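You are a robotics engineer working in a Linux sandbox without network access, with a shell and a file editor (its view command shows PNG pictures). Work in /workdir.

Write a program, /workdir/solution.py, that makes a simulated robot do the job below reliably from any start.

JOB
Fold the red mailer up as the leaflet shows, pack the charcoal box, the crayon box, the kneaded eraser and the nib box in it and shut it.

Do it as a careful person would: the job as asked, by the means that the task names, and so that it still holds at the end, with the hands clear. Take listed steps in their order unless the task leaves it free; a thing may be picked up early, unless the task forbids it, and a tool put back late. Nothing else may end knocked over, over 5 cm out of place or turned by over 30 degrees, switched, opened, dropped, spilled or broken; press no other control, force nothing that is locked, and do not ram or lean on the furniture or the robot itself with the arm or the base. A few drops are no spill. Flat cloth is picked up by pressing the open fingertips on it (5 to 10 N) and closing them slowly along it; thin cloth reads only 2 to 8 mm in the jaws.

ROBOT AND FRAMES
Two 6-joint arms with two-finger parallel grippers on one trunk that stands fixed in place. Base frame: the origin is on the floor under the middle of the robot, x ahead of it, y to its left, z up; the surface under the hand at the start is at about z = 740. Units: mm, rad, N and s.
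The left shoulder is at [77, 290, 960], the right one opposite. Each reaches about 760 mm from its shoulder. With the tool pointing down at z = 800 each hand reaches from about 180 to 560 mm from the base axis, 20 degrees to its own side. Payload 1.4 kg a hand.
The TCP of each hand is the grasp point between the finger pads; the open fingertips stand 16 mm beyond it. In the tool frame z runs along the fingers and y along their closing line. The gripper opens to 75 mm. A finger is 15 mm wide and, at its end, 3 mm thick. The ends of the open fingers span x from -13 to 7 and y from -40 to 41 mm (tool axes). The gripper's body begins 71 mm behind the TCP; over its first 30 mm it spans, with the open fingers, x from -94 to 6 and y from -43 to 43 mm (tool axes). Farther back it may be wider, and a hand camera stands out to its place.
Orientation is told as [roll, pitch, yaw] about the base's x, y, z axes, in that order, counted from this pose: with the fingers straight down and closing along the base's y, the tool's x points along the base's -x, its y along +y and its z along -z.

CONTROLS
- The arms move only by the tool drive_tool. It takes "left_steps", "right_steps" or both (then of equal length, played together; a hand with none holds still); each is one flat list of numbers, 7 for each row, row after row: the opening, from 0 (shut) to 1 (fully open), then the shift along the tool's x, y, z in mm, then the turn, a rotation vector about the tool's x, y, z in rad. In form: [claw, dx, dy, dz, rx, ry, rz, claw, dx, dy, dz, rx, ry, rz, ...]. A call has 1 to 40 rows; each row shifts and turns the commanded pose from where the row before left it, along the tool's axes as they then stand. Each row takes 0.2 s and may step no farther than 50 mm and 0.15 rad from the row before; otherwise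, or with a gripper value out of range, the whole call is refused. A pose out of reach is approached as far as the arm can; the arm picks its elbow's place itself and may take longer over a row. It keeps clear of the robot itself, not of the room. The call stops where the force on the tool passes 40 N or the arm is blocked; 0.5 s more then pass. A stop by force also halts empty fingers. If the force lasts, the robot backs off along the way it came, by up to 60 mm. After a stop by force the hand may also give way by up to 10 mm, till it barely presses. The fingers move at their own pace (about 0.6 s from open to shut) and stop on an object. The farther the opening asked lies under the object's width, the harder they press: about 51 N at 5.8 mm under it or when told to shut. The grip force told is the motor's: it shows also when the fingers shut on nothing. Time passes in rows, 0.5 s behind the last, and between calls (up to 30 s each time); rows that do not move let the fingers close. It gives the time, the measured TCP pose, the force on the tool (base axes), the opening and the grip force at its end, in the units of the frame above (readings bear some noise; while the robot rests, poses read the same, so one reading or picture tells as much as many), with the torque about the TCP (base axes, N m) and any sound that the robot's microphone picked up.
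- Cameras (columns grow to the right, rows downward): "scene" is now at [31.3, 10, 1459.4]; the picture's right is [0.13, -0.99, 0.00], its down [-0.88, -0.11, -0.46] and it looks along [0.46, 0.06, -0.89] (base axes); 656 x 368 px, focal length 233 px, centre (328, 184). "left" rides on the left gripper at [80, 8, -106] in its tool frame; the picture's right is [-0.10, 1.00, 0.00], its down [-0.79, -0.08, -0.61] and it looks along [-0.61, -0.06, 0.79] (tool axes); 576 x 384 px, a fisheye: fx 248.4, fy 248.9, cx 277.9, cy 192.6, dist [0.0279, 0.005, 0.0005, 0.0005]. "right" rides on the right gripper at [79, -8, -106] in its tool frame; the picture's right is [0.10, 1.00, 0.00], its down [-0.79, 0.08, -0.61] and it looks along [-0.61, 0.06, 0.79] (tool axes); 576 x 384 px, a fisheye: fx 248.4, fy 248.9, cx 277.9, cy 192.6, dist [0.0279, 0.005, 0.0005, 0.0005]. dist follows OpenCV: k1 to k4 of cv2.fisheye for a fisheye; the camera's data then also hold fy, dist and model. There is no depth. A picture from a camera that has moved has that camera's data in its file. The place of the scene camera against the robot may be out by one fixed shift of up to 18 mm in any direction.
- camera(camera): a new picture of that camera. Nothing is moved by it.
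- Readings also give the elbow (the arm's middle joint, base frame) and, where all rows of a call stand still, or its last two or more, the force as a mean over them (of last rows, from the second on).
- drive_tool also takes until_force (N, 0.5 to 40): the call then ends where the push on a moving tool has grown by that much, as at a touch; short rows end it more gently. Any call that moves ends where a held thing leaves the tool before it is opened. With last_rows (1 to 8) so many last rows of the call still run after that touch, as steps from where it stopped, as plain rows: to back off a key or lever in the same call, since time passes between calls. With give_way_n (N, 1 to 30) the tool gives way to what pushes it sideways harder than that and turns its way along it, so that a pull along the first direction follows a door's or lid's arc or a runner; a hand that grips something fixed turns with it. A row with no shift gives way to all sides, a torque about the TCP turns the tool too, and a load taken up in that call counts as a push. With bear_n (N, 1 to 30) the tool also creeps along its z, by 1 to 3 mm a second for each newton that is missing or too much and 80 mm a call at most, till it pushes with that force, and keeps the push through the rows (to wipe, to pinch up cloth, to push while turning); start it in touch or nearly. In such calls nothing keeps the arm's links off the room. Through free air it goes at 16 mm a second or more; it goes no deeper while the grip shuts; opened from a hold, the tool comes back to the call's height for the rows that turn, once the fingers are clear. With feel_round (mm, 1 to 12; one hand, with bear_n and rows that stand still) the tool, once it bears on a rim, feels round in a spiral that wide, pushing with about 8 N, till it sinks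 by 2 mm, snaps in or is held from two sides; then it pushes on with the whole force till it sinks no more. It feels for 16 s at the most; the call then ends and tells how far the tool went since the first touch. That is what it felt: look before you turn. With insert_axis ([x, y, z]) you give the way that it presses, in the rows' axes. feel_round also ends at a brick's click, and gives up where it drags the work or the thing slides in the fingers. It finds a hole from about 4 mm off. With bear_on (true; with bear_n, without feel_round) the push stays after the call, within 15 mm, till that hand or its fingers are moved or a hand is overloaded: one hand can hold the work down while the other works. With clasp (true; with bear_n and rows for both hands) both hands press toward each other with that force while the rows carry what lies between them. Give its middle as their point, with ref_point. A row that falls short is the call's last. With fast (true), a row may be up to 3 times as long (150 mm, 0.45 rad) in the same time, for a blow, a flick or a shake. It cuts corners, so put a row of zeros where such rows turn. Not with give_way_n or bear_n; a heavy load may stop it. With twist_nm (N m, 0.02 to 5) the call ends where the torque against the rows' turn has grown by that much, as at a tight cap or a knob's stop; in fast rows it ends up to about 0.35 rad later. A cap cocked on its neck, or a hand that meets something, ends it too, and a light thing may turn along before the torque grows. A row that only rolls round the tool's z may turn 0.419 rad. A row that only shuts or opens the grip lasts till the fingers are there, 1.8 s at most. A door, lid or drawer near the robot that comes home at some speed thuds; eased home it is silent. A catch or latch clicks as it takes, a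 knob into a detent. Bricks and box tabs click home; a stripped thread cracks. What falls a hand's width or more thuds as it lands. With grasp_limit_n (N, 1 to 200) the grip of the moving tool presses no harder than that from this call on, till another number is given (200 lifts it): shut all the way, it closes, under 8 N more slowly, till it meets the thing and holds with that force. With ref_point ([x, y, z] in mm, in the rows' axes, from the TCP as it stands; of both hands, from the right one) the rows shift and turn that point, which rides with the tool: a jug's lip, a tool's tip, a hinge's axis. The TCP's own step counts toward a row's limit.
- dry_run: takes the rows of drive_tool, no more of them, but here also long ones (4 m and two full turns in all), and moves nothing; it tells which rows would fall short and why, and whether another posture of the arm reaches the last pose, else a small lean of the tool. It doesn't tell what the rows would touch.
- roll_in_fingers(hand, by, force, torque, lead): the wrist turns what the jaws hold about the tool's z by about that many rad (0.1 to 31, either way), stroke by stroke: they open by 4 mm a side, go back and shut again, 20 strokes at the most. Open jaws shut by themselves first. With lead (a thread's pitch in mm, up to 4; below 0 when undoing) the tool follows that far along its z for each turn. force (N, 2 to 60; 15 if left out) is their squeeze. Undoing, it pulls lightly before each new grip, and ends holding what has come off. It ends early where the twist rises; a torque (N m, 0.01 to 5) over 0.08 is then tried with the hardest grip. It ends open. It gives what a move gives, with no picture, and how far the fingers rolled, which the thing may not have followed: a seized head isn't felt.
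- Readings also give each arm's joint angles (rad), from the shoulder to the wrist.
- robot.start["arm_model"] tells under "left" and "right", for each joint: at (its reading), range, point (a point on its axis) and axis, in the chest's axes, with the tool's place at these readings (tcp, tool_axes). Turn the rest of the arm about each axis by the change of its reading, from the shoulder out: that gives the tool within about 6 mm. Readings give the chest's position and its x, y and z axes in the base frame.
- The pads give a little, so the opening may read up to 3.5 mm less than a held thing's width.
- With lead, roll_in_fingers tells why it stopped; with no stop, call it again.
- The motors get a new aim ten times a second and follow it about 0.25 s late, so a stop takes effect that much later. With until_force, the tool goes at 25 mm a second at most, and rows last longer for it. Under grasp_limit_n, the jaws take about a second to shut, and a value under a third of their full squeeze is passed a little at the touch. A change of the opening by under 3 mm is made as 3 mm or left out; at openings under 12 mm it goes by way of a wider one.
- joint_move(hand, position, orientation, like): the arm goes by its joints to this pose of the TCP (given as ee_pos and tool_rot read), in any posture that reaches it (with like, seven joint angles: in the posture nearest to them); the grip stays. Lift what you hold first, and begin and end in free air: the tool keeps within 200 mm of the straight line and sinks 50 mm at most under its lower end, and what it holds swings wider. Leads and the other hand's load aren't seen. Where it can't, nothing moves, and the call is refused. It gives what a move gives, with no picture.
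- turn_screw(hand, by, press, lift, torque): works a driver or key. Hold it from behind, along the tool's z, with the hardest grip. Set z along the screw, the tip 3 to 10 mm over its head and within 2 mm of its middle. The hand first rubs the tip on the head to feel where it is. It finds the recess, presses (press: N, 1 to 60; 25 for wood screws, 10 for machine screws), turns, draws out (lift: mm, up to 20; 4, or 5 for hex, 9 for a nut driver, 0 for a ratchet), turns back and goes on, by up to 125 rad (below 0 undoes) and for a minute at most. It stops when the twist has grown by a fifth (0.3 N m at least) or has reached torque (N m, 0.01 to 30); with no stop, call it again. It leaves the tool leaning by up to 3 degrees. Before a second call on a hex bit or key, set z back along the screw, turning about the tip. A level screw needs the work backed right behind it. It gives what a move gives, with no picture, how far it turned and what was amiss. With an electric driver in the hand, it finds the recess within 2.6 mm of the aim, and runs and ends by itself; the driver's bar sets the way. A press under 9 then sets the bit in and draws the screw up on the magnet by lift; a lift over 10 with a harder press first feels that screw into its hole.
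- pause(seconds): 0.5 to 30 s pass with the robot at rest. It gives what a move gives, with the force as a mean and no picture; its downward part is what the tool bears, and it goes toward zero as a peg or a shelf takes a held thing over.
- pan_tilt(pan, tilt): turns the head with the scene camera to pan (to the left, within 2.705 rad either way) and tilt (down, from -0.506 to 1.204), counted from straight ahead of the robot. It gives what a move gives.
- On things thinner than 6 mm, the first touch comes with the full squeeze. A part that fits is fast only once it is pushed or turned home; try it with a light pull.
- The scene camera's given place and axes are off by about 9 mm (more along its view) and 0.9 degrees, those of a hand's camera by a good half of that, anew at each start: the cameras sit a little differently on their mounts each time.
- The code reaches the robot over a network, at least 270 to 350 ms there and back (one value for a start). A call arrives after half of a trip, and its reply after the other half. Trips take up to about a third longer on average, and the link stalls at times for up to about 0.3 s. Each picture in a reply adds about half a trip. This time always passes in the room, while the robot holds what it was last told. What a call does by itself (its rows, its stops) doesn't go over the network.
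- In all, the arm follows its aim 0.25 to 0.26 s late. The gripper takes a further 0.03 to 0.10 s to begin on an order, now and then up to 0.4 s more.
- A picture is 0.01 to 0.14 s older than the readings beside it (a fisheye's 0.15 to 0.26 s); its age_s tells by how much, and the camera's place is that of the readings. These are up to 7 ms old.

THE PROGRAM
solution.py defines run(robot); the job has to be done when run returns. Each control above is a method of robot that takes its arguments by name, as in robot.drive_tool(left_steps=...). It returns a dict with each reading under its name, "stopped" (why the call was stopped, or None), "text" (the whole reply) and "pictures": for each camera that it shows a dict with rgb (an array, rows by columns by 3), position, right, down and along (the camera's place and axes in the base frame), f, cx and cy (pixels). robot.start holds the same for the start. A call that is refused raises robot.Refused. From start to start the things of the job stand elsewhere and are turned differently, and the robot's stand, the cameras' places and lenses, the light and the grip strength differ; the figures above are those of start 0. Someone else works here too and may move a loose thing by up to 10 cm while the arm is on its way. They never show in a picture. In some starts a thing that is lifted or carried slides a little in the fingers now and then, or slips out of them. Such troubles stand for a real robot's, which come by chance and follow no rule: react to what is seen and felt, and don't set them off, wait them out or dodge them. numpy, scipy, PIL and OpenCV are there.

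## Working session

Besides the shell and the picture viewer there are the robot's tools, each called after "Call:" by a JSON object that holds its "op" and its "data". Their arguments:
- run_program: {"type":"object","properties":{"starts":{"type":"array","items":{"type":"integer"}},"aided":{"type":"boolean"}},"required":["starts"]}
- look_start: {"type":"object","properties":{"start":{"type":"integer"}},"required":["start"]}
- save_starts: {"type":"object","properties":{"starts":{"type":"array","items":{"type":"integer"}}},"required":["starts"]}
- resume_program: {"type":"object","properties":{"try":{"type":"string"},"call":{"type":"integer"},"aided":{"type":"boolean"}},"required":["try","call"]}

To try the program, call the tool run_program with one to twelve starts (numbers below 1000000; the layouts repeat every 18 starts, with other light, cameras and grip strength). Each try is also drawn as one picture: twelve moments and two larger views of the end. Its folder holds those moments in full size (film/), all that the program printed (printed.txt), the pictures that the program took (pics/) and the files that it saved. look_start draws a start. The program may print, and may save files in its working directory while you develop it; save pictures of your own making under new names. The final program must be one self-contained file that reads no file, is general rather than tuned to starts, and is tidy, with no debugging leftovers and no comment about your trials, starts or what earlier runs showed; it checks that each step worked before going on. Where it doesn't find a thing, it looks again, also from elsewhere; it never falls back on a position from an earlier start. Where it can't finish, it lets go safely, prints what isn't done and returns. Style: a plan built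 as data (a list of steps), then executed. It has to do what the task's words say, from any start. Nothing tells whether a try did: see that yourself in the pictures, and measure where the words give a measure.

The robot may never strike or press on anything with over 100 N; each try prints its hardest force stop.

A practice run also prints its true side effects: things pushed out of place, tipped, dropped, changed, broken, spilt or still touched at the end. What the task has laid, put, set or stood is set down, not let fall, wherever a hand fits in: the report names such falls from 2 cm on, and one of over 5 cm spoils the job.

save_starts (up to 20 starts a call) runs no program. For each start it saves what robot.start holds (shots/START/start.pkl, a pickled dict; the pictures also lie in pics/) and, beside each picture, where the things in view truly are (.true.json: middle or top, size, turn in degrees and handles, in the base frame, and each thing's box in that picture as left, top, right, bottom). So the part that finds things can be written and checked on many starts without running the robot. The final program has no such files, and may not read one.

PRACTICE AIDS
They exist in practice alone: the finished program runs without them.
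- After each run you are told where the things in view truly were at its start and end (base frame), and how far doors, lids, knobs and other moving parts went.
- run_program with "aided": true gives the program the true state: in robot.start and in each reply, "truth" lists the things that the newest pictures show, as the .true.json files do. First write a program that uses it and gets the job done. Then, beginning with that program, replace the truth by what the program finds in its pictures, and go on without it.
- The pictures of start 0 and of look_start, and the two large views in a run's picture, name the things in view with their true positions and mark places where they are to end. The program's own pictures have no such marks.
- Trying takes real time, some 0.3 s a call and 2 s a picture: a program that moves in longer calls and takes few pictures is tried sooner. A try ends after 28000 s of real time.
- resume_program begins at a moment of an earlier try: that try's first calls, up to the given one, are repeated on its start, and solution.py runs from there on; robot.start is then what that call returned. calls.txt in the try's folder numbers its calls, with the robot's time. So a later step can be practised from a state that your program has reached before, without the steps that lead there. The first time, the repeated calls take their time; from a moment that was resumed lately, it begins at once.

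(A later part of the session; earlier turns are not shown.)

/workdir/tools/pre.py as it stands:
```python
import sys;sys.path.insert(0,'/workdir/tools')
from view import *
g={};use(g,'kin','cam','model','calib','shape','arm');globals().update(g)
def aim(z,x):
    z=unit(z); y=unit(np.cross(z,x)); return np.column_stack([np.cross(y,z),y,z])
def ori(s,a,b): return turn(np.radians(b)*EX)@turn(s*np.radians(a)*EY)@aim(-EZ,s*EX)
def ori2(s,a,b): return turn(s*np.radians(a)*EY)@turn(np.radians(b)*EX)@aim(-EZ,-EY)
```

```bash
cd /workdir && cat src/kin.py src/cam.py src/model.py src/arm.py
```

```text
import numpy as np
import cv2
from scipy.ndimage import gaussian_filter1d
from scipy.spatial.transform import Rotation as Rot

HANDS = ('left', 'right')
SIDE = {'left': 1.0, 'right': -1.0}
DOWN = np.diag([-1.0, 1.0, -1.0])
EX, EY, EZ = np.eye(3)
UPPER, FORE, FORE_BEND, WRIST, PALM, CRANK = 264.0, 252.2, 0.2402, 74.0, 166.3, 44.0
Q_LOW = np.array([-2.58, -1.53, 0.04, -1.53, 0.04, -2.05])
Q_HIGH = np.array([3.01, 2.05, 3.05, 1.53, 3.10, 2.05])


def unit(v):
    v = np.asarray(v, float)
    return v / np.linalg.norm(v)


def turn(v):
    return cv2.Rodrigues(np.asarray(v, float))[0]


def rotvec(R):
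    return Rot.from_matrix(R).as_rotvec()


def pose(R=None, p=(0, 0, 0)):
    T = np.eye(4)
    if R is not None:
        T[:3, :3] = R
    T[:3, 3] = p
    return T


def inv(T):
    return pose(T[:3, :3].T, -T[:3, :3].T @ T[:3, 3])


def apply(T, points):
    return np.asarray(points, float) @ T[:3, :3].T + T[:3, 3]


def read_pose(reply, hand):
    return pose(Rot.from_euler('xyz', reply[hand + '_tool_rot']).as_matrix() @ DOWN, reply[hand + '_ee_pos'])


def chain(hand, q):
    """Tool pose, joint axes and points on them for six joint angles."""
    s = SIDE[hand]
    out = np.array([np.cos(q[0]), -s * np.sin(q[0]), 0.0])
    n = np.array([-out[1], out[0], 0.0])

    def way(a):
        return np.sin(a) * out + np.cos(a) * EZ
    foot = np.array([60.0, 300.0 * s, 960.0])
    shoulder = foot + 20.0 * out
    elbow = shoulder + UPPER * way(q[1])
    wrist = elbow + FORE * way(q[1] + q[2] - FORE_BEND)
    pitch = q[1] + q[2] + q[3]
    d, a = way(pitch), way(pitch - np.pi / 2)
    knuckle = wrist + WRIST * d
    R = turn(s * a * (q[4] - np.pi / 2)) @ np.column_stack([-a, n, d]) @ turn(-s * q[5] * EZ)
    T = pose(R, knuckle + PALM * R[:, 2] + CRANK * R[:, 0])
    axes = np.array([-s * EZ, n, n, n, s * a, -s * R[:, 2]])
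    return T, axes, np.array([foot, shoulder, elbow, wrist, knuckle, knuckle])


def forward(hand, q):
    return chain(hand, q)[0]


def jacobian(hand, q):
    T, axes, points = chain(hand, q)
    return np.vstack([np.cross(axes, T[:3, 3] - points).T, axes.T])


def joints(hand, T):
    """Joint angles for a tool pose and how far (rad) they are from the nearest limit."""
    s = SIDE[hand]
    R = T[:3, :3]
    k = T[:3, 3] - PALM * R[:, 2] - CRANK * R[:, 0] - np.array([60.0, 300.0 * s, 960.0])
    out = unit([k[0], k[1], 0.0])
    n = np.array([-out[1], out[0], 0.0])
    pitch = np.arctan2(R[:, 2] @ out, R[2, 2]) % (2 * np.pi)
    d = np.sin(pitch) * out + np.cos(pitch) * EZ
    a = -np.cos(pitch) * out + np.sin(pitch) * EZ
    swing = np.arcsin(np.clip(R[:, 2] @ n, -1, 1))
    rest = (turn(a * swing) @ np.column_stack([-a, n, d])).T @ R
    w = k - WRIST * d - 20.0 * out
    r = np.linalg.norm(w)
    c = (r * r - UPPER ** 2 - FORE ** 2) / (2 * UPPER * FORE)
    bend = np.arccos(np.clip(c, -1, 1))
    q1 = np.arctan2(w @ out, w[2]) - np.arctan2(FORE * np.sin(bend), UPPER + FORE * np.cos(bend))
    q2 = bend + FORE_BEND
    q = np.array([-s * np.arctan2(out[1], out[0]), q1, q2, pitch - q1 - q2,
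                  np.pi / 2 + s * swing, -s * np.arctan2(rest[1, 0], rest[0, 0])])
    return q, min((q - Q_LOW).min(), (Q_HIGH - q).min(), (UPPER + FORE - 8.0 - r) / 200.0)
def camera_pose(picture):
    u, _, vt = np.linalg.svd(np.column_stack([picture['right'], picture['down'], picture['along']]))
    return pose(u @ vt, picture['position'])


def project(picture, p):
    """Pixels of points that are given in the camera's own axes."""
    r = np.maximum(np.hypot(p[..., 0], p[..., 1]), 1e-9)
    if 'dist' in picture:
        t = np.arctan2(r, p[..., 2])
        k, t2 = picture['dist'], t * t
        scale = t * (1 + t2 * (k[0] + t2 * (k[1] + t2 * (k[2] + t2 * k[3])))) / r
    else:
        scale = 1.0 / np.maximum(p[..., 2], 1e-3)
    return np.stack([picture['cx'] - 0.5 + picture['f'] * scale * p[..., 0],
                     picture['cy'] - 0.5 + picture.get('fy', picture['f']) * scale * p[..., 1]], -1)


def rays(picture, pixels):
    """Unit directions, in the camera's own axes, of pixels."""
    pixels = np.asarray(pixels, float)
    x = (pixels[..., 0] + 0.5 - picture['cx']) / picture['f']
    y = (pixels[..., 1] + 0.5 - picture['cy']) / picture.get('fy', picture['f'])
    d = np.maximum(np.hypot(x, y), 1e-9)
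    if 'dist' in picture:
        t, k = d.copy(), picture['dist']
        for _ in range(8):
            t2 = t * t
            t = d / (1 + t2 * (k[0] + t2 * (k[1] + t2 * (k[2] + t2 * k[3]))))
    else:
        t = np.arctan(d)
    return np.stack([x / d * np.sin(t), y / d * np.sin(t), np.cos(t)], -1)
TABLE, CARD = 740.0, 3.0


def mirrored(half):
    return half + [(-x, y) for x, y in half[::-1]]


def blank():
    """The mailer's panels, flat: name -> parent, point on the crease, crease axis, outline."""
    panels = {
        'floor': (None, (0, 0), EX, mirrored([(98.2, -51.6), (98.2, 51.6)])),
        'front': ('floor', (0, -51.6), -EX,
                  mirrored([(4, -93.6), (9, -97.5), (10.5, -103.7), (94.8, -103.7), (94.8, -51.6)])),
        'back': ('floor', (0, 51.6), EX, mirrored([(94.8, 51.6), (94.8, 104.5)])),
        'lid': ('back', (0, 104.5), EX, mirrored([(86.9, 104.5), (86.9, 203.8)])),
        'tuck': ('lid', (0, 203.8), EX,
                 mirrored([(82.3, 203.8), (81.6, 232.0), (77.5, 241.0), (69.5, 247.3), (60.0, 249.4)])),
    }
    ear = [(94.8, 54.7), (138.0, 54.7), (141.5, 58.0), (141.5, 85.9), (115.4, 100.8), (94.8, 101.5)]
    for tag, s in (('L', -1), ('R', 1)):
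        for name, parent, crease, outline in (
                ('front ear', 'front', 94.8, [(x, -y) for x, y in ear[::-1]]),
                ('back ear', 'back', 94.8, ear),
                ('outer', 'floor', 98.2, [(98.2, -52.6), (151.2, -52.6), (151.2, 52.6), (98.2, 52.6)]),
                ('top', 'outer ' + tag, 151.2, [(151.2, -48.8), (158.2, -48.6), (158.2, 48.6), (151.2, 48.8)]),
                ('inner', 'top ' + tag, 158.2, [(158.2, -48.6), (207.9, -45.5), (207.9, 45.5), (158.2, 48.6)]),
                ('wing', 'lid', 86.9, [(86.9, 107.5), (99.3, 109.6), (113.4, 121.4), (130.0, 147.4),
                                       (130.0, 181.0), (86.9, 196.4)])):
            panels[name + ' ' + tag] = (parent, (s * crease, 0), -s * EY, [(s * x, y) for x, y in outline[::s]])
    return {name: (parent, np.array([*at, 0.0]), axis, np.array([(x, y, 0.0) for x, y in outline]))
            for name, (parent, at, axis, outline) in panels.items()}


PANELS = blank()


def frames(angles):
    """Each panel's flat coordinates -> the box's axes (origin on the table), for crease angles in degrees."""
    out = {}
    for name, (parent, at, axis, _) in PANELS.items():
        if parent is None:
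            out[name] = pose(None, (0, 0, CARD / 2))
        else:
            R = turn(axis * np.radians(angles.get(name, 0.0)))
            out[name] = out[parent] @ pose(R, at - R @ at)
    return out


def on_table(x, y, yaw):
    return pose(turn(yaw * EZ), (x, y, TABLE))


def place_of(T):
    return np.array([T[0, 3], T[1, 3], np.arctan2(T[1, 0], T[0, 0])])


def along_outline(outline, step, margin):
    """Points along a panel's outline, and the outline's direction at each."""
    points, ways = [], []
    for a, b in zip(outline, np.roll(outline, -1, 0)):
        length = np.linalg.norm(b - a)
        if length > 2 * margin:
            t = np.linspace(margin, length - margin, int(length / step) + 2)
            points.append(a + t[:, None] * (b - a) / length)
            ways.append(np.tile((b - a) / length, (len(t), 1)))
    return np.vstack(points), np.vstack(ways)


def flat_edges():
    """Points on the cut edge of the flat blank's upper face, and the edge's direction."""
    points, ways = [np.vstack(x) for x in zip(*[along_outline(p[3], 5.0, 3.0) for p in PANELS.values()])]
    beyond = points + 5.0 * np.cross(ways, EZ)
    free = np.array([all(cv2.pointPolygonTest(p[3][:, :2].astype(np.float32), (float(x), float(y)), True) < -3.5
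                         for p in PANELS.values()) for x, y, _ in beyond])
    return points[free] + CARD * EZ, ways[free]


FLAT_EDGES = flat_edges()
TIP = np.array([0.0, 0.0, 16.0])
LAG = np.array([4.8, 6.0, 9.0, 6.8, 7.3, 6.2]) * 1e-3
LAG_BY_LOAD = np.array([0.0, 0.85, 0.0, 2.0, 4.0, 0.0]) * 1e-3


class Trouble(Exception):
    """A step could not be done."""


class Way:
    """A waypoint: the tool's turn, where a point of it is, the jaws' opening and the force put on things there."""

    def __init__(self, R, at, opening, force=(0, 0, 0), point=TIP, torque=(0, 0, 0)):
        self.R, self.opening = R, float(opening)
        self.at, self.force, self.point, self.torque = [np.array(v, float) for v in (at, force, point, torque)]
        self.pose = pose(R, self.at - R @ self.point)

    def but(self, shift=0.0, **changes):
        kept = dict(R=self.R, at=self.at + shift, opening=self.opening, force=self.force, point=self.point,
                    torque=self.torque)
        return Way(**{**kept, **changes})

    def free(self, shift=0.0, **changes):
        return self.but(shift, **{'force': (0, 0, 0), 'torque': (0, 0, 0), **changes})

    def carried(self, T):
        R = T[:3, :3]
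        return Way(R @ self.R, apply(T, self.at), self.opening, R @ self.force, self.point, R @ self.torque)

    def about(self, point):
        lever = self.R @ (self.point - point)
        return self.but(-lever, point=point, torque=self.torque + np.cross(lever, self.force))

    def toward(self, other, t):
        start = self.about(other.point)
        at, force, torque = [(1 - t) * getattr(start, k) + t * getattr(other, k) for k in ('at', 'force', 'torque')]
        return Way(self.R @ turn(t * rotvec(self.R.T @ other.R)), at, other.opening, force, other.point, torque)

    def rows_to(self, other, speed):
        start = self.about(other.point)
        return 1 + int(max(np.linalg.norm(other.at - start.at) / speed,
                           np.linalg.norm(rotvec(self.R.T @ other.R)) / min(0.11, 0.04 + speed / 200),
                           np.linalg.norm((other.force - self.force) * [1, 1, 0.4]) / 1.3,
                           abs(other.opening - self.opening) / 20))


class Arm:
    """Turns true tool poses into rows for the motors, allowing for the arm's flaws and its joints' friction."""

    def __init__(self, hand, reply):
        self.hand = hand
        self.flaws = FLAW_MEAN.copy()
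        self.heading = np.zeros(6)
        self.read(reply)
        self.rest(75.0)

    def read(self, reply):
        self.reading = read_pose(reply, self.hand)
        self.q = joints(self.hand, self.reading)[0]
        self.width = reply[self.hand + '_grip_width']

    def rest(self, opening):
        """Takes the place that was read as the one commanded."""
        self.command, self.aim = self.reading, self.q
        self.goal = self.here(opening)

    def trail(self):
        return joints(self.hand, self.command)[0] - self.q

    def load(self):
        return gravity(self.hand, self.q) - STIFFNESS * self.trail()

    def now(self):
        return true_pose(self.hand, self.flaws, self.q, self.load())

    def here(self, opening, point=TIP):
        T = self.now()
        return Way(T[:3, :3], apply(T, point), opening, point=point)

    def felt(self, point=TIP):
        """The force that a point of the tool puts on what it touches, from how far the joints trail."""
        J = jacobian(self.hand, self.q)
        J = (J[:3] + np.cross(J[3:].T, self.reading[:3, :3] @ point).T) / 1e3
        friction = LAG + LAG_BY_LOAD * np.abs(self.load())
        return np.linalg.lstsq((J / (STIFFNESS * friction)).T, self.trail() / friction - 0.8 * self.heading,
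                               rcond=None)[0]

    def solve(self, way):
        """Motor angles that truly give this waypoint, their room to the limits, and the lead the command needs."""
        wrench = np.r_[way.force, way.about(np.zeros(3)).torque] / 1e3
        q, room = joints(self.hand, way.pose)
        for _ in range(3):
            push, weight = jacobian(self.hand, q).T @ wrench, gravity(self.hand, q)
            lead = push / STIFFNESS + self.heading * (LAG + LAG_BY_LOAD * np.abs(weight - push))
            truly = true_pose(self.hand, self.flaws, q, weight - STIFFNESS * lead)
            q, room = joints(self.hand, way.pose @ inv(truly) @ forward(self.hand, q))
        return q, room, lead

    def row(self, way):
        q, room, _ = self.solve(way)
        if room < -0.01:
            raise Trouble('the %s hand cannot reach %s' % (self.hand, way.at.round()))
        self.heading = np.clip(self.heading + (q - self.aim) / 0.003, -1, 1)
        self.aim, _, lead = self.solve(way)
        command = forward(self.hand, self.aim + lead)
        step = inv(self.command) @ command
        shift, spin = step[:3, 3], rotvec(step[:3, :3])
        share = 1 / max(1.0, np.linalg.norm(shift) / 49.0, np.linalg.norm(spin) / 0.148)
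        self.command, self.goal = self.command @ pose(turn(share * spin), share * shift), way
        return [min(1.0, max(0.0, way.opening / 75.0)), *(share * shift), *(share * spin)]


class Rig:
    """Both arms, driven together along waypoints."""

    def __init__(self, robot):
        self.robot = robot
        self.arms = {hand: Arm(hand, robot.start) for hand in HANDS}
        self.heard = ''

    def move(self, paths, speed=25.0, frame=np.eye(4), **options):
        """Takes each hand through its waypoints, the n-th ones together; speed is in mm a row."""
        last, rows = {hand: self.arms[hand].goal for hand in paths}, []
        for k in range(max(map(len, paths.values()))):
            ahead = {hand: path[min(k, len(path) - 1)].carried(frame) for hand, path in paths.items()}
            n = max(last[hand].rows_to(ahead[hand], speed) for hand in paths)
            rows += [{hand: last[hand].toward(ahead[hand], (i + 1) / n) for hand in paths} for i in range(n)]
            last = ahead
        for i in range(0, len(rows), 40):
            steps = {hand + '_steps': [float(x) for row in rows[i:i + 40] for x in self.arms[hand].row(row[hand])]
                     for hand in paths}
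            reply = self.robot.drive_tool(**steps, **options)
            self.heard += reply['text']
            for arm in self.arms.values():
                arm.read(reply)
            if reply['stopped'] or 'out of reach' in reply['text']:
                for hand in paths:
                    self.arms[hand].rest(self.arms[hand].goal.opening)
                raise Trouble('a move was cut short: %s' % (reply['stopped'] or 'out of reach'))
```

```bash
cd /workdir && cat src/flap.py src/exp3.py src/m2.py; cat /tmp/r.py
```

```text
CORNER = TIP + 6.0 * EX
MIDDLE = np.array([0.0, 50.0, 0.0])
PINCH_ANGLE = 45.0


def swung(a, b, degrees):
    return np.cos(np.radians(degrees)) * np.asarray(a) + np.sin(np.radians(degrees)) * np.asarray(b)


def tool(back, camera, lean=0.0):
    """Tool axes with the wrist toward back, then leaned toward the side that the camera is on."""
    z = -swung(back, camera, lean)
    y = unit(np.cross(z, camera))
    return np.column_stack([np.cross(y, z), y, z])


def fingertip(R, toward, opening, outside=0.0):
    """The tool point at the corner of the finger that lies toward a direction."""
    return CORNER + (opening / 2 + outside) * np.sign(R[:, 1] @ toward) * EY


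def ease(hand, T):
    """How well an arm holds a pose: the room in its joints, and between its wrist and the stand's plate."""
    q, room = joints(hand, T)
    _, axes, at = chain(hand, q)
    balls = np.array([at[3], (at[2] + at[3]) / 2, at[4] + 60 * SIDE[hand] * axes[4], at[4], apply(T, (85, 0, -120))])
    gap = np.hypot(np.maximum(balls[:, 0] - 150, 0), np.maximum(np.abs(balls[:, 2] - 872) - 23, 0))
    return min(room, (gap - [52, 46, 46, 36, 27]).min() / 100)


def placed(x, y, degrees):
    """The box's pose with the blank's middle at x, y, turned from where the lid points straight ahead."""
    return on_table(x, y, np.radians(degrees - 90)) @ pose(None, -MIDDLE)


def slide(start, end):
    """Poses of the box on its way from one to another, turning about the blank's middle."""
    a, b = apply(start, MIDDLE), apply(end, MIDDLE)
    spin = rotvec(end[:3, :3] @ start[:3, :3].T)
    count = 1 + int(max(np.linalg.norm(spin) / 0.13, np.linalg.norm(b - a) / 30))
    return [pose(turn(t * spin) @ start[:3, :3], a + min(1.0, 2.5 * t) * (b - a)) @ pose(None, -MIDDLE)
            for t in np.linspace(0, 1, count + 1)[1:]]


class Grip:
    """A way for one hand to take a flap whose crease lies on the table."""

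    def __init__(self, hand, name, hinge, length, camera, lean):
        self.hand, self.name, self.length, self.lean = hand, name, length, lean
        self.hinge, self.axis = np.array([*hinge, CARD / 2]), PANELS[name][2]
        self.out, self.camera = np.cross(EZ, self.axis), camera * self.axis

    def along(self, angle):
        return swung(self.out, EZ, angle)

    def tool(self, angle):
        return tool(self.along(angle), self.camera, self.lean)

    def way(self, angle, depth, opening=0.0, press=0.0, torque=0.0):
        lever = (self.length - depth) * self.along(angle)
        return Way(self.tool(angle), self.hinge + lever, opening, -press * EZ, CORNER,
                   torque * self.axis + press * np.cross(lever, EZ))

    def ease(self, box, angles, depth=15.0):
        return min(ease(self.hand, box @ self.way(angle, depth).pose) for angle in angles)

    def ease_to_take(self, box):
        edge = self.hinge + self.length * self.out
        ways = [Way(self.tool(PINCH_ANGLE), edge + 15 * self.out, 0), Way(self.tool(82), edge - 25 * self.out, 0),
                Way(self.tool(90), edge + 60 * EZ, 0), Way(self.tool(128), edge - 30 * self.out + 18 * EZ, 0)]
        return min(ease(self.hand, box @ way.pose) for way in ways)


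SPOTS = {'front': ([(-40, -51.6), (40, -51.6)], 52.1), 'tuck': ([(-35, 203.8), (35, 203.8)], 45.6),
         'inner L': ([(-158.2, -28), (-158.2, 28)], 49.7), 'inner R': ([(158.2, -28), (158.2, 28)], 49.7)}


def grips(name, hands=HANDS):
    hinges, length = SPOTS[name]
    return [Grip(hand, name, hinge, length, camera, lean)
            for hand in hands for hinge in hinges for camera in (-1, 1) for lean in (0, 18, 32)]


def best_carry(box, goal, names):
    """The grip, the flap's angle and the poses that take the box farthest toward a goal."""
    path, options = slide(box, goal), []
    for name in names:
        for grip in grips(name):
            room = grip.ease_to_take(box)
            for angle in ((55, 75, 95) if name == 'front' else (48,)) if room > 0.12 else ():
                rooms = np.minimum.accumulate([room] + [grip.ease(T, [angle]) for T in path])
                count = (rooms > 0.1).sum() - 1
                merit = count + min(rooms[count], 0.3) - grip.lean / 500 + 2 * (name == 'front' and count > 1)
                options.append((merit, grip, angle, path[:count]))
    return max(options, key=lambda option: option[0], default=(0, None, 0, []))[1:]
def aim(z,x):
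    z=unit(z); y=unit(np.cross(z,x)); return np.column_stack([np.cross(y,z),y,z])
def ori(s,a,b): return turn(np.radians(b)*EX)@turn(s*np.radians(a)*EY)@aim(-EZ,s*EX)
def ori2(s,a,b): return turn(s*np.radians(a)*EY)@turn(np.radians(b)*EX)@aim(-EZ,-EY)
SHORT={'front wall':'front','back wall':'back','lid':'lid','lid tuck flap':'tuck','tuck flap':'tuck'}
for _t,_n in (('L','left'),('R','right')):
    SHORT.update({_n+' '+k:v+' '+_t for k,v in {'front ear':'front ear','back ear':'back ear','outer wall':'outer','wall top':'top','inner wall':'inner','lid wing':'wing'}.items()})
class X(Rig):
    def __init__(s,robot):
        Rig.__init__(s,robot); s.r=robot
        for h in HANDS: s.arms[h].flaws=np.array(CAL[h]); s.arms[h].rest(s.arms[h].width if s.arms[h].width>15 else 0)
        s.off=on_table(*PLACE)@inv(on_table(377,3,np.radians(-87))); s.true=s.box=on_table(*PLACE); s.ang={}
    def go(s,speed=25,opt={},**paths):
        s.heard=''
        try: s.move(paths,speed,s.box,**opt)
        finally:
            ex=[l for l in s.heard.split('\n') if l and not l.startswith(('left_','right_','left joints','right joints','chest','head','time'))]
            if ex: print('TEXT',ex)
    def goal(s,h): return s.arms[h].goal.carried(inv(s.box))
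    def rep(s,h,tag='',*cams):
        a=s.arms[h];B=inv(s.box);g=s.goal(h)
        print('%3d'%(len(s.r.log)-1),tag,h[0],apply(B@a.now(),g.point).round(1),'goal',g.at.round(1),'F',(B[:3,:3]@a.felt(g.point)).round(1),'w',a.width,end='' if cams else '\n')
        if cams: s.look(*cams)
    def look(s,*cams):
        old=dict(s.ang)
        for c in cams:
            r=s.r.camera(camera=c)
            for t in r['truth']:
                if t['name']=='red mailer':
                    s.true=s.off@on_table(*t['centre'][:2],np.radians(t['yaw'])); s.m=t
                elif 'now' in t: s.ang[SHORT.get(t['name'][11:],t['name'][11:])]=t['now']
        print('  | box',(place_of(inv(s.box)@s.true)*[1,1,57.3]).round(0),s.m['tilt'],{k:v for k,v in s.ang.items() if abs(v-old.get(k,0))>1.6})
def hold(x,p,f=15,R=None,w=75,h='left'):
    H=Way(ori(-SIDE[h],35,0) if R is None else R,[*p,2],w,(0,0,-f));U=x.goal(h);U=U.free(max(0,90-U.at[2])*EZ)
    x.go(**{h:[U,H.free(80*EZ),H.free(10*EZ)]})
    x.go(4,**{h:[H.free(-4*EZ),H]}); x.rep(h,'hold'); return H
def run(robot):
    robot=Logged(robot)
    try: main(X(robot))
    finally: robot.dump()
def tau(length,an): return 0.053*length*min(an,0.43*an+4.85)
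def pad(R,d,w,back=0,x=0):
    """tool point at the tip of the finger that lies toward d"""
    return TIP+x*EX+(w/2+back)*EY*np.sign(R[:,1]@d)
def wrench(x,h,about):
    a=x.arms[h];J=jacobian(h,a.q);J[:3]/=1e3;fr=LAG+LAG_BY_LOAD*np.abs(a.load())
    w=np.linalg.solve(J.T,STIFFNESS*(a.trail()-.8*a.heading*fr));B=x.box[:3,:3].T
    return (B@w[:3]).round(1),(B@(1e3*w[3:]+np.cross(a.now()[:3,3]-apply(x.true,about),w[:3]))).round()
def lift1(x,h,edge,u,Rf,w,top,f,tq):
    """edge point on the table, u outward, Rf(an): hand turned inward by an"""
    a=x.arms[h];ax=np.cross(u,EZ);R0=Rf(0);G=lambda sp,*p,**o:x.go(sp,o,**{h:list(p)})
    rear,anchor=pad(R0,u,w,0,6),pad(R0,-u,w,0,6)
    def rep2(t): print('rear',apply(inv(x.box)@a.now(),[pad(R0,u,a.width,0,6),pad(R0,-u,a.width,0,6)]).round(1).ravel(),x.r.log[-1][2][h+'_grasp_force'],end='');x.rep(h,t,h)
    P=Way(Rf(-8),edge+7*u,w,point=rear)
    G(25,P.but(70*EZ),P.but(10*EZ));G(3,P.but(-3*EZ,force=-EZ));rep2('land')
    P=P.but(-11*u-2*EZ,force=-EZ-2*u);G(2,P);rep2('slid')
    p=apply(inv(x.box)@a.now(),rear)
    P=Way(Rf(-3),p,w,-3*EZ,rear);A=P.about(anchor).at
    G(2,P,Way(Rf(-2),A,w,-18*EZ,anchor,-3*w*ax));rep2('press')
    Q=lambda an,w,F=0,dz=0,m=0:Way(Rf(an),A+dz*EZ,w,-F*EZ,anchor,m*ax)
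    G(3,*[Q(-2,w-20,18,m=-3*w)]*3,grasp_limit_n=f);rep2('shut')
    G(3,Q(12,w-20,20,m=tq*.6),Q(top,w-20,20,m=tq));rep2(top)
    G(4,Q(top,w+8,15),Q(top,w+8,2),Q(top,w+8,0,10));G(25,Q(0,w+8,0,60),grasp_limit_n=200);rep2('off')
def side(x,s,h,b=30,Y=-8):
    t=' R' if s>0 else ' L';u=s*EX;a=x.arms[h]
    R0=ori2(s,0,b);G=lambda sp,*p,**o:x.go(sp,o,**{h:list(p)})
    def rep2(t): x.rep(h,t,h)
    lift1(x,h,np.array([s*207.9,-6,0]),u,lambda an:ori2(s,-an,0),70,42,9,100)
    x.box=x.true;H=hold(x,(-60,0),18,ori2(-1,40,0),0)
    def W(al,be,r,w,an,k=1):
        F=frames({'outer'+t:al,'top'+t:be/2,'inner'+t:be/2});p=apply(F['inner'+t],[s*(158.2+r),Y,-1.5])
        c=[apply(F['top'+t],[s*154.7,Y,0]),np.array([s*98.2,Y,1.5])]
        f=np.linalg.lstsq([np.cross(-s*EY,p-q) for q in c]+[6*F['inner'+t][:3,0],EY],[tau(97,be/2),tau(105,al),0,0],rcond=None)[0]
        return Way(ori2(s,an,np.interp(al,[20,70],[0,b])),p,w,k*f,pad(R0,-u,w,2.5,6))
    P=W(0,0,62,0,30,0).but(4*EZ)
    G(25,P.but(50*EZ),P.but(8*EZ),grasp_limit_n=200);G(4,P,P.but(-20*u+EZ));rep2('under')
    for k in ((12,20,35,0,28),(35,30,34,0,20),(60,45,33,0,5),(80,58,32,10,0),(88,72,31,35,0),(90,90,30,44,0),(90,110,31,42,0),(90,130,33,36,0),(90,150,33,26,0,.5)):
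        G(5,W(*k));rep2(k)
    Z=Way(R0,[s*94.7,Y,20],0,point=TIP+6*EX)
    G(3,Z.but(opening=14),Z.but(opening=14),grasp_limit_n=25);rep2('14')
    G(3,Z,Z,Z,Z);rep2('shut')
    G(2,Z.but(force=(0,0,-10)));rep2('press')
    G(3,Z,Z.but(opening=40),Z.but(opening=40));rep2('open')
    G(25,Z.but(80*EZ,opening=40));rep2('up')
def take(x,h,name,hinge,u,L,R,an0=42):
    v=lambda an:u*np.cos(np.radians(an))+EZ*np.sin(np.radians(an));G=lambda sp,*p,**o:x.go(sp,o,**{h:list(p)})
    e=hinge+L*v(14);d=(e[2]-4.5)/v(an0)[2]
    P=lambda p,w:Way(R(an0),p,w,point=pad(R(an0),u,w,0,6))
    t=e-d*v(an0)
    G(25,P(t+20*u+50*EZ,22),P(t+20*u+8*EZ,22));G(4,P(t+20*u,22),P(t-3*u,22));x.rep(h,'under',h)
    G(4,P(t-3*u+EZ,9),*[P(t+3*EZ,0)]*3);x.rep(h,'shut',h);x.box=x.true
    return d
def ear(x,h='left'):
    u=-EX;hinge=np.array([-94.8,66,1.5]);L=46.7;G=lambda sp,*p,**o:x.go(sp,o,**{h:list(p)})
    v=lambda an:u*np.cos(np.radians(an))+EZ*np.sin(np.radians(an));ax=np.cross(u,EZ)
    a=x.arms[h];R=lambda an:ori2(-1,90-an,40)
    def rep(t): print(*wrench(x,h,hinge),end='');x.rep(h,t,h)
    lift1(x,h,hinge+L*u-1.5*EZ,u,lambda an:ori2(-1,-an,25),57,38,9,50);x.box=x.true
    d=take(x,h,'',hinge,u,L,R)
    W=lambda an,d,w=0,F=0,m=0:Way(R(an),hinge+(L-d)*v(an),w,-F*EZ,TIP+6*EX,m*ax-np.cross((L-d)*v(an),-F*EZ))
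    G(4,W(42,d),W(65,d),W(90,d));rep(90)
    G(4,W(70,d),W(48,d),W(48,d,20),W(48,d,20));rep('open');x.box=x.true
    G(4,W(44,16,20),*[W(44,16)]*4);rep('shut')
    G(4,*[W(an,16,0,2,tau(47,an)) for an in (65,90,110,130,142)]);rep(142)
    P=lambda an,b,w,F:Way(R(b),hinge+(L-14)*v(an)-1.5*v(an+90),w,F*v(an+90),pad(R(90),u,w,0,6))
    G(4,P(142,142,3,3),P(146,130,30,3),P(148,120,45,3),P(150,100,45,3));rep('roll')
    G(3,P(165,100,45,5));rep(165)
    G(3,P(178,100,45,15));rep(178)
    G(5,P(150,100,45,0),P(110,100,45,0),P(80,85,45,0));rep('free')
    G(5,W(88,16,30),*[W(88,16)]*3)
    for an in (60,38):
        G(5,W(an,16));rep(an);G(5,W(an+20,16),*[W(an+20,16,40)]*3);rep('open');G(5,*[W(an+20,16)]*3)
    G(5,*[W(60,16,40)]*3);G(20,W(60,-50,40))
def main(x):
    x.go(right=[Way(ori2(1,0,0),[220,0,100],75)],left=[Way(ori2(1,0,0),[-220,0,100],75)])
    side(x,1,'right')
    H=x.goal('left');x.go(left=[H.free(),H.free([-50,0,80])],right=[Way(ori2(1,0,0),[220,0,120],75)])
    x.look('scene');x.box=x.true
    ear(x)
import sys;sys.path.insert(0,'/workdir/tools')
from pre import *
use(g,'flap');globals().update(g)
L=[(362,-55,70),(377,3,-87),(465,150,-43),(354,-79,-129),(486,-78,139),(476,15,-107),(442,-68,85),(399,-32,93),(409,67,111),(460,33,-61),(431,23,-73),(428,-80,-77),(432,-74,-63),(410,-9,-172),(431,-78,-97),(316,-28,-79),(329,-65,-67),(464,122,-80)]
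foot=[640,725,710,655,780,705,700,710,620,800,710,730,680,680,680,600,670,655]
for k,(x,y,yaw) in enumerate(L):
    B=on_table(x,y,np.radians(yaw));t=(yaw+90+180)%360-180;Xs=min(420,foot[k]-240);txt=''
    for s in (np.sign(t),-np.sign(t)):
        B=on_table(x,y,np.radians(yaw));goal=placed(Xs,-45*s,105*s);h='right' if s>0 else 'left'
        txt+=' || %s %.2f:'%(h[0],max(min(q.ease(goal,(45,90,148),22),q.ease_to_take(goal)) for q in grips('front',[h])))
        for i in range(3):
            gr,an,path=best_carry(B,goal,('front','inner L','inner R'))
            if not path: txt+=' STUCK';break
            txt+=' [%s %s l%d a%d %d/%d]'%(gr.hand[0],gr.name,gr.lean,an,len(path),len(slide(B,goal)));B=path[-1]
            if np.allclose(B,goal): break
    print(k,t,Xs,txt)
```

```bash
cd /workdir && cat src/calib.py src/shape.py src/dev.py src/cal1.py; cat tools/pre.py tools/common.py tools/check.py tools/mock.py tools/mont.py tools/view.py
```

```text
LINK_MASS = np.array([1.5, 1.0, 0.45, 0.4, 0.6])
STIFFNESS = np.array([80.0, 80.0, 80.0, 10.0, 10.0, 10.0])
FLAWS = {'zero': (np.zeros(6), [0.015, 0.012, 0.012, 0.04, 0.04, 0.02]),
         'sag': (0.053 / STIFFNESS, 0.012 / STIFFNESS),
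         'play': (np.array([2.2, 2.2, 2.2, 1.3, 1.3, 1.3]) * 1e-3, [6e-4] * 6),
         'stand': (np.zeros(6), [0.005, 0.005, 0.005, 6, 6, 3]),
         'mount': (np.zeros(6), [0.008, 0.008, 0.008, 4, 4, 4]),
         'lens': (np.zeros(3), [1.5, 1.5, 1.0])}
FLAW_MEAN, FLAW_SPREAD = [np.concatenate([v[i] for v in FLAWS.values()]) for i in (0, 1)]
FINGERTIPS = np.array([[2.0, -38.5, 16.0], [2.0, 38.5, 16.0]])


def twist(x):
    return pose(turn(x[:3]), x[3:6])


def gravity(hand, q):
    """The torque (N m) that the arm's own weight puts on each joint."""
    T, axes, at = chain(hand, q)
    centres = np.array([(at[1] + at[2]) / 2, (at[2] + at[3]) / 2, 0.2 * at[3] + 0.8 * at[4],
                        at[4] + 20 * T[:3, 2], at[4] + 75 * T[:3, 2] + 8 * T[:3, 0]])
    load = np.triu(np.ones((6, 5)), -1) * LINK_MASS
    lever = load @ centres - load.sum(1)[:, None] * at
    return 9.81e-3 * (axes[:, 1] * lever[:, 0] - axes[:, 0] * lever[:, 1])


def true_pose(hand, flaws, q, load):
    """Where the tool truly is when the motors read q and the joints bear this load."""
    middle = pose(None, (400, 0, TABLE))
    return (middle @ twist(flaws[18:24]) @ inv(middle)
            @ forward(hand, q + flaws[:6] + flaws[6:12] * load + flaws[12:18] * np.tanh(load / 0.05)))


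def with_lens(picture, lens):
    return dict(picture, cx=picture['cx'] + lens[0], cy=picture['cy'] + lens[1], f=picture['f'] + lens[2],
                fy=picture.get('fy', picture['f']) + lens[2])


def slopes(f, x, steps):
    r = f(x)
    return r, np.column_stack([(f(x + d) - r) / s for d, s in zip(np.diag(steps), steps)])


def sample(image, pixels, border=0):
    flat = np.asarray(pixels, np.float32).reshape(len(pixels), -1, 2)
    out = cv2.remap(image, flat, None, cv2.INTER_LINEAR, borderValue=border)
    return out.reshape(pixels.shape[:-1] + image.shape[2:])


def redness(picture):
    rgb = picture['rgb'].astype(np.float32)
    return rgb[..., 0] - (rgb[..., 1] + rgb[..., 2]) / 2


def red_mask(picture):
    r, g, b = cv2.split(cv2.GaussianBlur(picture['rgb'].astype(np.float32), (0, 0), 0.8))
    return (r > 1.45 * g + 6) & (r > 1.35 * b + 6) & (g - b < 0.2 * (r - b) + 4)


def edge_normals(picture, points, ways):
    pixels = project(picture, points)
    d = project(picture, points + 0.5 * ways) - pixels
    return pixels, np.column_stack([-d[:, 1], d[:, 0]]) / np.maximum(np.linalg.norm(d, axis=1), 1e-9)[:, None]


def find_edges(red, clear, pixels, normals, window):
    """For each pixel, the sharpest end of red along its outward normal, and whether there is one."""
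    t = np.arange(-window - 3, window + 3.1, 0.25)
    profile = sample(red, pixels[:, None] + t[None, :, None] * normals[:, None])
    fall = -4 * gaussian_filter1d(profile, 5, axis=1, order=1)[:, 12:-12]
    best = fall.argmax(1)
    found = pixels + (t[12:-12][best] - 0.25)[:, None] * normals
    good = (fall.max(1) > 6) & (best > 0) & (best < fall.shape[1] - 1)
    return found, good & (sample(clear, found) > 0.99) & (sample(clear, pixels) > 0.99)


def fit_flat(picture, clear, seen, windows):
    """Refines the flat blank's pose in a camera's axes; gives it with its weights, or None."""
    points, ways = FLAT_EDGES
    red = redness(picture)
    for window in windows:
        pixels, normals = edge_normals(picture, apply(seen, points), ways @ seen[:3, :3].T)
        found, good = find_edges(red, clear, pixels, normals, window)
        if good.sum() < 60:
            return None

        def miss(x):
            at = project(with_lens(picture, x[6:]), apply(twist(x) @ seen, points[good]))
            return ((at - found[good]) * normals[good]).sum(1)
        for _ in range(4):
            r, J = slopes(miss, np.zeros(9), [1e-5] * 3 + [1e-3] * 6)
            w = 1 / (1 + (r * 8 / window) ** 2)
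            H = (J.T * w) @ J
            seen = twist(-np.linalg.solve(H[:6, :6] + 1e-3 * np.eye(6), (J.T * w)[:6] @ r)) @ seen
    if (np.abs(r) < 1.0).sum() < max(60, 0.6 * good.sum()):
        return None
    spread = np.linalg.inv(H + 1e-6 * np.eye(9)) * 0.3 ** 2 + np.diag([1.1e-3] * 3 + [0.3] * 3 + [0.01] * 3) ** 2
    return seen, np.linalg.cholesky(np.linalg.inv(spread)).T


def calibrate(views, tips, places):
    """Fits both arms' flaws and the blank's places to the views of the flat blank and of the fingertips."""
    n = len(FLAW_MEAN)
    mean = np.concatenate([FLAW_MEAN, FLAW_MEAN] + list(places))
    spread = np.concatenate([FLAW_SPREAD, FLAW_SPREAD] + [[40, 40, 0.1]] * len(places))
    x = mean.copy()
    for round_ in range(4):
        H, g, misses = np.diag(spread ** -2.0), (x - mean) / spread ** 2, []
        for view in views:
            hand = view['hand']

            def miss(y):
                camera = true_pose(hand, y, view['q'], view['load']) @ twist(y[24:30]) @ view['mount']
                off = inv(camera) @ on_table(*y[n:]) @ inv(view['seen'])
                return view['weights'] @ np.r_[cv2.Rodrigues(off[:3, :3])[0].ravel(), off[:3, 3], y[30:33]]
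            at = np.r_[np.arange(n) + n * HANDS.index(hand), np.arange(3) + 2 * n + 3 * view['place']]
            r, J = slopes(miss, x[at], spread[at] * 1e-2)
            w = 1.0 if round_ < 2 else 1 / (1 + r @ r / 60)
            H[np.ix_(at, at)] += w * J.T @ J
            g[at] += w * J.T @ r
            misses.append(np.linalg.norm(r))
        for hand, (picture, mount, pixels) in tips.items():
            def miss(y):
                return (project(with_lens(picture, y[6:]), apply(inv(twist(y) @ mount), FINGERTIPS))
                        - pixels).ravel() / 0.5
            at = np.arange(24, 33) + n * HANDS.index(hand)
            r, J = slopes(miss, x[at], spread[at] * 1e-2)
            H[np.ix_(at, at)] += J.T @ J
            g[at] += J.T @ r
        x = x - np.linalg.solve(H, g)
    return dict(zip(HANDS, x[:2 * n].reshape(2, n))), list(x[2 * n:].reshape(-1, 3)), misses
def block(xs, ys, zs):
    return np.array([(x, y, z) for x in xs for y in ys for z in zs], float)


def rod(a, b, radius):
    u = unit(np.cross(b - a, [0.3, 0.5, 0.1]))
    v = np.cross(unit(b - a), u)
    return np.array([end + radius * (np.cos(t) * u + np.sin(t) * v)
                     for end in (a, b) for t in np.arange(8) * np.pi / 4])


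def hand_parts(hand, width):
    """The hand as the corners of convex parts, in tool axes."""
    cuts = [(16, -6, 7, 2.5), (0, -17, 7.5, 4), (-24, -38, 9, 10), (-36, -55, 9.5, 15), (-47, -94, 10, 20),
            (-64, -94, 10, 24)]
    parts = [np.vstack([block((x0, x1), (s * width / 2, s * (width / 2 + thick)), [z]) for z, x0, x1, thick in pair])
             for s in (-1, 1) for pair in zip(cuts, cuts[1:])]
    y = 8 * SIDE[hand]
    return parts + [block((-94, 10), (-43, 43), (-82, -55)), block((-94, -70), (-18, 18), (-112, -82)),
                    rod(np.array([-44, 0, -82]), np.array([-44, 0, -195]), 31),
                    block((-20, 72), (y - 8, y + 8), (-126, -114)), block((68, 100), (y - 15, y + 15), (-136, -104))]


def arm_parts(hand, T, width):
    """The hand, wrist and arm as convex parts in the base frame."""
    _, axes, at = chain(hand, joints(hand, T)[0])
    out = SIDE[hand] * axes[4]
    return [apply(T, part) for part in hand_parts(hand, width)] + [
        rod(at[4] + 25 * out, at[4] + 90 * out, 32), rod(at[3] - 36 * axes[3], at[3] + 36 * axes[3], 36),
        rod(at[3], at[4] + 60 * out, 30), rod(at[2], at[3], 45), rod(at[1], at[2], 45)]
import pickle as _pk


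class Logged:
    def __init__(self, robot):
        self.r = robot; self.start = robot.start; self.Refused = robot.Refused
        self.log = [('start', {}, self._slim(robot.start))]; self.notes = []

    def _slim(self, r):
        r = dict(r)
        r['pictures'] = {c: {k: v for k, v in p.items() if k != 'rgb'} for c, p in r.get('pictures', {}).items()}
        return r

    def __getattr__(self, name):
        def f(**kw):
            try:
                r = getattr(self.r, name)(**kw)
            except self.Refused as e:
                self.log.append((name, kw, {'refused': str(e), 'pictures': {}}))
                raise
            self.log.append((name, kw, self._slim(r)))
            return r
        return f

    def note(self, *a):
        self.notes.append((len(self.log) - 1,) + a)

    def dump(self):
        _pk.dump((self.log, self.notes), open('log.pkl', 'wb'))


_out = open('out.txt', 'w')


def print(*a, end='\n'):
    _out.write(' '.join(str(x) for x in a) + end); _out.flush()
np.set_printoptions(suppress=True, linewidth=200)
CAL={'left': [-0.00559844508548318, -0.004254773464648818, 0.0012413814850654537, 0.003896082896246, 0.031218411704069672, -0.0021596579725001465, 0.0007607682899146385, 0.0006987827796622716, 0.0006369689391065109, 0.006413598851696023, 0.005073898596261931, 0.005016403982611668, 0.0024183171842282257, 0.002189412491406209, 0.0022030991019151755, 0.0014936375097000297, 0.0011124660359267547, 0.0009800202502243728, -0.0004637910808391951, -0.012496081251960599, -4.70726093394269e-05, 4.7043033126073945, -1.4766272366654685, 2.8337142593343874, -0.008173049323984823, 0.001961565591374687, 0.0006324109041983762, 3.980936664617798, -1.6245055641381594, -3.239380184200088, -0.17448119971062642, 0.2108370365914217, 0.13589439447057425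], 'right': [0.011030768217497777, -0.008411697329829191, -0.0020847238739151834, -0.06574227516449005, -0.009421785698960605, -0.01800980113090543, 0.0006838148457650418, 0.0006575271738240695, 0.0006505874602290927, 0.00479873295894852, 0.005574846155483621, 0.0049556341506680965, 0.0027134297619139237, 0.0021790302454322073, 0.0021947908136392747, 0.000544423155210654, 0.0016315933941436934, 0.0006530054992987362, -0.00466070555193887, -0.0030740575620395796, -7.960185236106622e-05, -4.8082399769917386, 1.3574100463756058, 1.7396784504473428, -0.003590632068941396, -0.0035338096821084363, -0.001978018553711499, -1.146970013900528, -5.1346855653969525, 6.171802204500614, -0.03949174368806349, 0.21442527567240707, 0.04880576349678313]}
PLACE=[381.61940726597385, 8.29854175575967, -1.5064801034288289]
import sys;sys.path.insert(0,'/workdir/tools')
from view import *
g={};use(g,'kin','cam','model','calib','shape','arm');globals().update(g)
def aim(z,x):
    z=unit(z); y=unit(np.cross(z,x)); return np.column_stack([np.cross(y,z),y,z])
def ori(s,a,b): return turn(np.radians(b)*EX)@turn(s*np.radians(a)*EY)@aim(-EZ,s*EX)
def ori2(s,a,b): return turn(s*np.radians(a)*EY)@turn(np.radians(b)*EX)@aim(-EZ,-EY)
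import sys,glob,pickle,json,os
import numpy as np,cv2
np.set_printoptions(precision=2,suppress=True,linewidth=200)
sys.path.insert(0,'/workdir/tools')
from mont import mont,rd
def use(g,*names):
    for n in names: exec(compile(open(f'/workdir/src/{n}.py').read(),f'/workdir/src/{n}.py','exec'),g)
def load(n):
    d=rd(n); log,notes=pickle.load(open(d+'/log.pkl','rb'))
    return d,log,notes
def shots(n):
    """(call index, camera, picture, last reading, reply)"""
    d,log,notes=load(n); out=[]; last=None
    fs=sorted(glob.glob(d+'/pics/*.png'),key=lambda f:int(os.path.basename(f).split('_')[0]))
    calls=[(i,c) for i,(name,kw,r) in enumerate(log) if i>0 for c in r['pictures']]
    off=int(os.path.basename(fs[-1]).split('_')[0])-calls[-1][0] if calls else 0
    for i,(name,kw,r) in enumerate(log):
        if 'left_ee_pos' in r: last=r
        for c,p in r['pictures'].items():
            p=dict(p); 
            if i==0: f=f'{d}/pics/000_{c}.png'
            else: f=fs[len(fs)-len(calls)+calls.index((i,c))]
            if not os.path.exists(f): continue
            p['rgb']=cv2.imread(f)[:,:,::-1].copy(); p['file']=os.path.basename(f)
            out.append((i,c,p,last,r))
    return out
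import sys;sys.path.insert(0,'/workdir/tools')
from view import *
os.chdir('/tmp');g={};exec(compile(open('/workdir/solution.py').read(),'/workdir/solution.py','exec'),g);g['print']=lambda *a,**k:None
m=Mock(g,1);x=g['X'](m);rows={h:[] for h in x.arms}
orig=g['Arm'].row
def row(a,w):
    r=orig(a,w);rows[a.hand].append((w.pose,w.opening,min(a.solve(w)[1],g['joints'](a.hand,a.command)[1]),a.command));return r
g['Arm'].row=row
def drive(**kw):
    n=max(map(len,rows.values()));best=(99,-1,-1);st=(99,-1,-1);low=(999,-1);room=9
    for k in list(range(0,n,3))+[n-1]:
        P={};C={}
        for h,a in x.arms.items():
            T,o,r,c=rows[h][k] if rows[h] else (a.goal.pose,a.goal.opening,9,a.command);C[h]=g['arm_parts'](h,c,o);P[h]=g['arm_parts'](h,T,o);room=min(room,r)
            if rows[h]:
                st=min(st,closest(P[h][:-1],[STAND],99),closest(C[h][:-1],[STAND],99));low=min([low]+[(p[:,2].min()-740,i) for i,p in enumerate(P[h]) if i not in(0,5,1,6)])
        best=min(best,closest(P['left'],P['right'],99),closest(C['left'],C['right'],99))
    m.n+=1
    if best[0]<20 or st[0]<20 or low[0]<8 or room<.05: print(m.n,[h for h in rows if rows[h]],'arms %.0f %s %s'%(best[0],NAMES[best[1]],NAMES[best[2]]),'stand %.0f %s'%(st[0],NAMES[st[1]]),'low %.0f %s'%(low[0],NAMES[low[1]]),'room %.2f'%room)
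    r={'text':'left_','stopped':None}
    for h,a in x.arms.items():
        T=g['forward'](h,a.aim);rows[h].clear()
        r.update({h+'_ee_pos':T[:3,3],h+'_tool_rot':g['Rot'].from_matrix(T[:3,:3]@g['DOWN']).as_euler('xyz'),h+'_grip_width':a.goal.opening,h+'_force':[0,0,0],h+'_grasp_force':0})
    m.log.append((0,0,r));return r
m.drive_tool=drive;m.pause=lambda **k:None;m.note=lambda *a:None
class D(dict):
    def get(s,k,d=0): return 60
    def __missing__(s,k): return 60
x.ang=D();x.look=lambda *a:None
try: g['main'](x);print('ok',m.n)
except g['Trouble'] as e: print('call',m.n+1,e,{h:a.aim.round(2) for h,a in x.arms.items()})
from common import *
from scipy.spatial import ConvexHull
from scipy.optimize import nnls
NAMES=['f-0','f-1','f-2','f-3','f-4','f+0','f+1','f+2','f+3','f+4','body','block','cyl','stick','cam','m5','m4','l4','fore','upper']
def cdist(A,B,cut=40):
    g=np.maximum(np.maximum(A.min(0)-B.max(0),B.min(0)-A.max(0)),0)
    if np.linalg.norm(g)>cut: return np.linalg.norm(g)
    c=A.mean(0);M=np.zeros((5,len(A)+len(B)));M[:3]=np.vstack([A-c,c-B]).T;M[3,:len(A)]=1e4;M[4,len(A):]=1e4
    return nnls(M,np.array([0,0,0,1e4,1e4]),maxiter=2000)[1]
def closest(PA,PB,cut=40):
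    best=(cut,-1,-1)
    la=np.array([p.min(0) for p in PA]);ha=np.array([p.max(0) for p in PA]);lb=np.array([p.min(0) for p in PB]);hb=np.array([p.max(0) for p in PB])
    g=np.linalg.norm(np.maximum(np.maximum(la[:,None]-hb[None],lb[None]-ha[:,None]),0),axis=2)
    for k in np.argsort(g.ravel()):
        i,j=divmod(k,len(PB))
        if g[i,j]>=best[0]: break
        d=cdist(PA[i],PB[j],1e9)
        if d<best[0]: best=(d,i,j)
    return best
STAND=np.array([(x,y,z) for x in(-150,150) for y in(-450,450) for z in(850,895)],float)
class Mock:
    Refused=RuntimeError
    def __init__(s,g,start):
        s.g=g;s.start=pickle.load(open(f'/workdir/shots/{start}/start.pkl','rb'));s.x=None;s.n=0;s.log=[0]
import sys,cv2,glob,numpy as np,os
# mont.py run cols scale idx...
def rd(n):
    a=str(n).split('/')
    if a[0]=='last': a[0]=sorted(os.listdir('/workdir/runs'))[-1][:3]
    return sorted(glob.glob(f'/workdir/runs/{int(a[0]):03d}_'+('start'+a[1] if len(a)>1 else '*')))[0]
def mont(ims,cols,out='/workdir/pics/t.png',sc=1.0):
    H=max(i.shape[0] for i in ims);W=max(i.shape[1] for i in ims)
    ims=[cv2.copyMakeBorder(i,0,H-i.shape[0],0,W-i.shape[1],cv2.BORDER_CONSTANT) for i in ims]
    while len(ims)%cols: ims.append(np.zeros_like(ims[0]))
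    m=np.vstack([np.hstack(ims[i:i+cols]) for i in range(0,len(ims),cols)])
    cv2.imwrite(out,cv2.resize(m,None,fx=sc,fy=sc,interpolation=cv2.INTER_CUBIC if sc>1 else cv2.INTER_AREA))
if __name__=='__main__':
    d=rd(sys.argv[1]);cols=int(sys.argv[2]);sc=float(sys.argv[3])
    fs=sorted(glob.glob(d+'/pics/*.png'),key=lambda f:int(os.path.basename(f).split('_')[0]))
    fs=[f for f in fs if not os.path.basename(f).startswith('000')]
    if len(sys.argv)>4:
        a=sys.argv[4]
        if len(sys.argv)>5: fs=[f for f in fs if any(c in os.path.basename(f) for c in sys.argv[5].split(','))]
        fs=eval('fs['+a+']') if ':' in a else [f for f in fs if int(os.path.basename(f).split('_')[0]) in eval('['+a+']')]
    ims=[]
    for f in fs:
        im=cv2.imread(f)
        if 'scene' not in f: im=im[::-1,::-1].copy()
        else: im=cv2.resize(im[110:258,217:439],(576,384),interpolation=cv2.INTER_CUBIC)
        cv2.putText(im,os.path.basename(f)[:-4],(4,18),0,0.6,(0,255,255),2);ims.append(im)
    mont(ims,cols,sc=sc); print(len(fs))
from mock import *
def slabs(g,B,angles):
    F=g['frames'](angles)
    return {n:g['apply'](B@F[n],np.vstack([p[3]+[0,0,1.5],p[3]-[0,0,1.5]])) for n,p in g['PANELS'].items()}
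def render(parts,az,el,centre,scale=1.2,size=(480,400),label=''):
    """parts: list of (points,bgr). z-buffer, orthographic; az = where the viewer stands (deg, base frame)"""
    a,e=np.radians([az,el]);d=-np.array([np.cos(a)*np.cos(e),np.sin(a)*np.cos(e),np.sin(e)])
    r=np.array([-np.sin(a),np.cos(a),0]);dn=np.cross(d,r);M=np.array([r,dn,d])
    im=np.full((size[1],size[0],3),235,np.uint8);zb=np.full(im.shape[:2],1e9,np.float32);idb=np.zeros(im.shape[:2],np.int32)
    for k,(P,c) in enumerate(parts):
        Q=(P-centre)@M.T*scale+[size[0]/2,size[1]/2,0];h=ConvexHull(Q)
        for s,eq in zip(h.simplices,h.equations):
            if eq[2]>-1e-3: continue
            t=Q[s];x0,y0=np.clip(np.floor(t[:,:2].min(0)),0,size).astype(int);x1,y1=np.clip(np.ceil(t[:,:2].max(0))+1,0,size).astype(int)
            if x1<=x0 or y1<=y0: continue
            m=np.zeros((y1-y0,x1-x0),np.uint8);cv2.fillConvexPoly(m,((t[:,:2]-[x0,y0])*16).astype(np.int32),1,shift=4)
            z=np.clip(-(eq[0]*np.arange(x0,x1)[None]+eq[1]*np.arange(y0,y1)[:,None]+eq[3])/eq[2],t[:,2].min(),t[:,2].max())
            m=(m>0)&(z<zb[y0:y1,x0:x1]);zb[y0:y1,x0:x1][m]=z[m];idb[y0:y1,x0:x1][m]=k+1
            im[y0:y1,x0:x1][m]=np.array(c)*(0.55+0.45*abs(eq[:3]@[.3,.5,.81]))
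    ed=(idb!=np.roll(idb,1,0))|(idb!=np.roll(idb,1,1));im[ed]=im[ed]*0.6
    cv2.putText(im,label,(4,16),0,.5,(0,0,0));return im
def scene(g,B,angles,hands):
    parts=[(p,(70,70,230)) for p in slabs(g,B,angles).values()]
    for h,(T,w) in hands.items(): parts+=[(p,(230,160,90) if h=='left' else (110,200,110)) for p in g['arm_parts'](h,T,w)[:-1]]
    return parts
def views(g,B,angles,hands,label='',which=((180,8),(270,3),(180,89)),**k):
    p=scene(g,B,angles,hands);return [render(p,az,el,B[:3,3]+[0,0,90],label=label,**k) for az,el in which]
```

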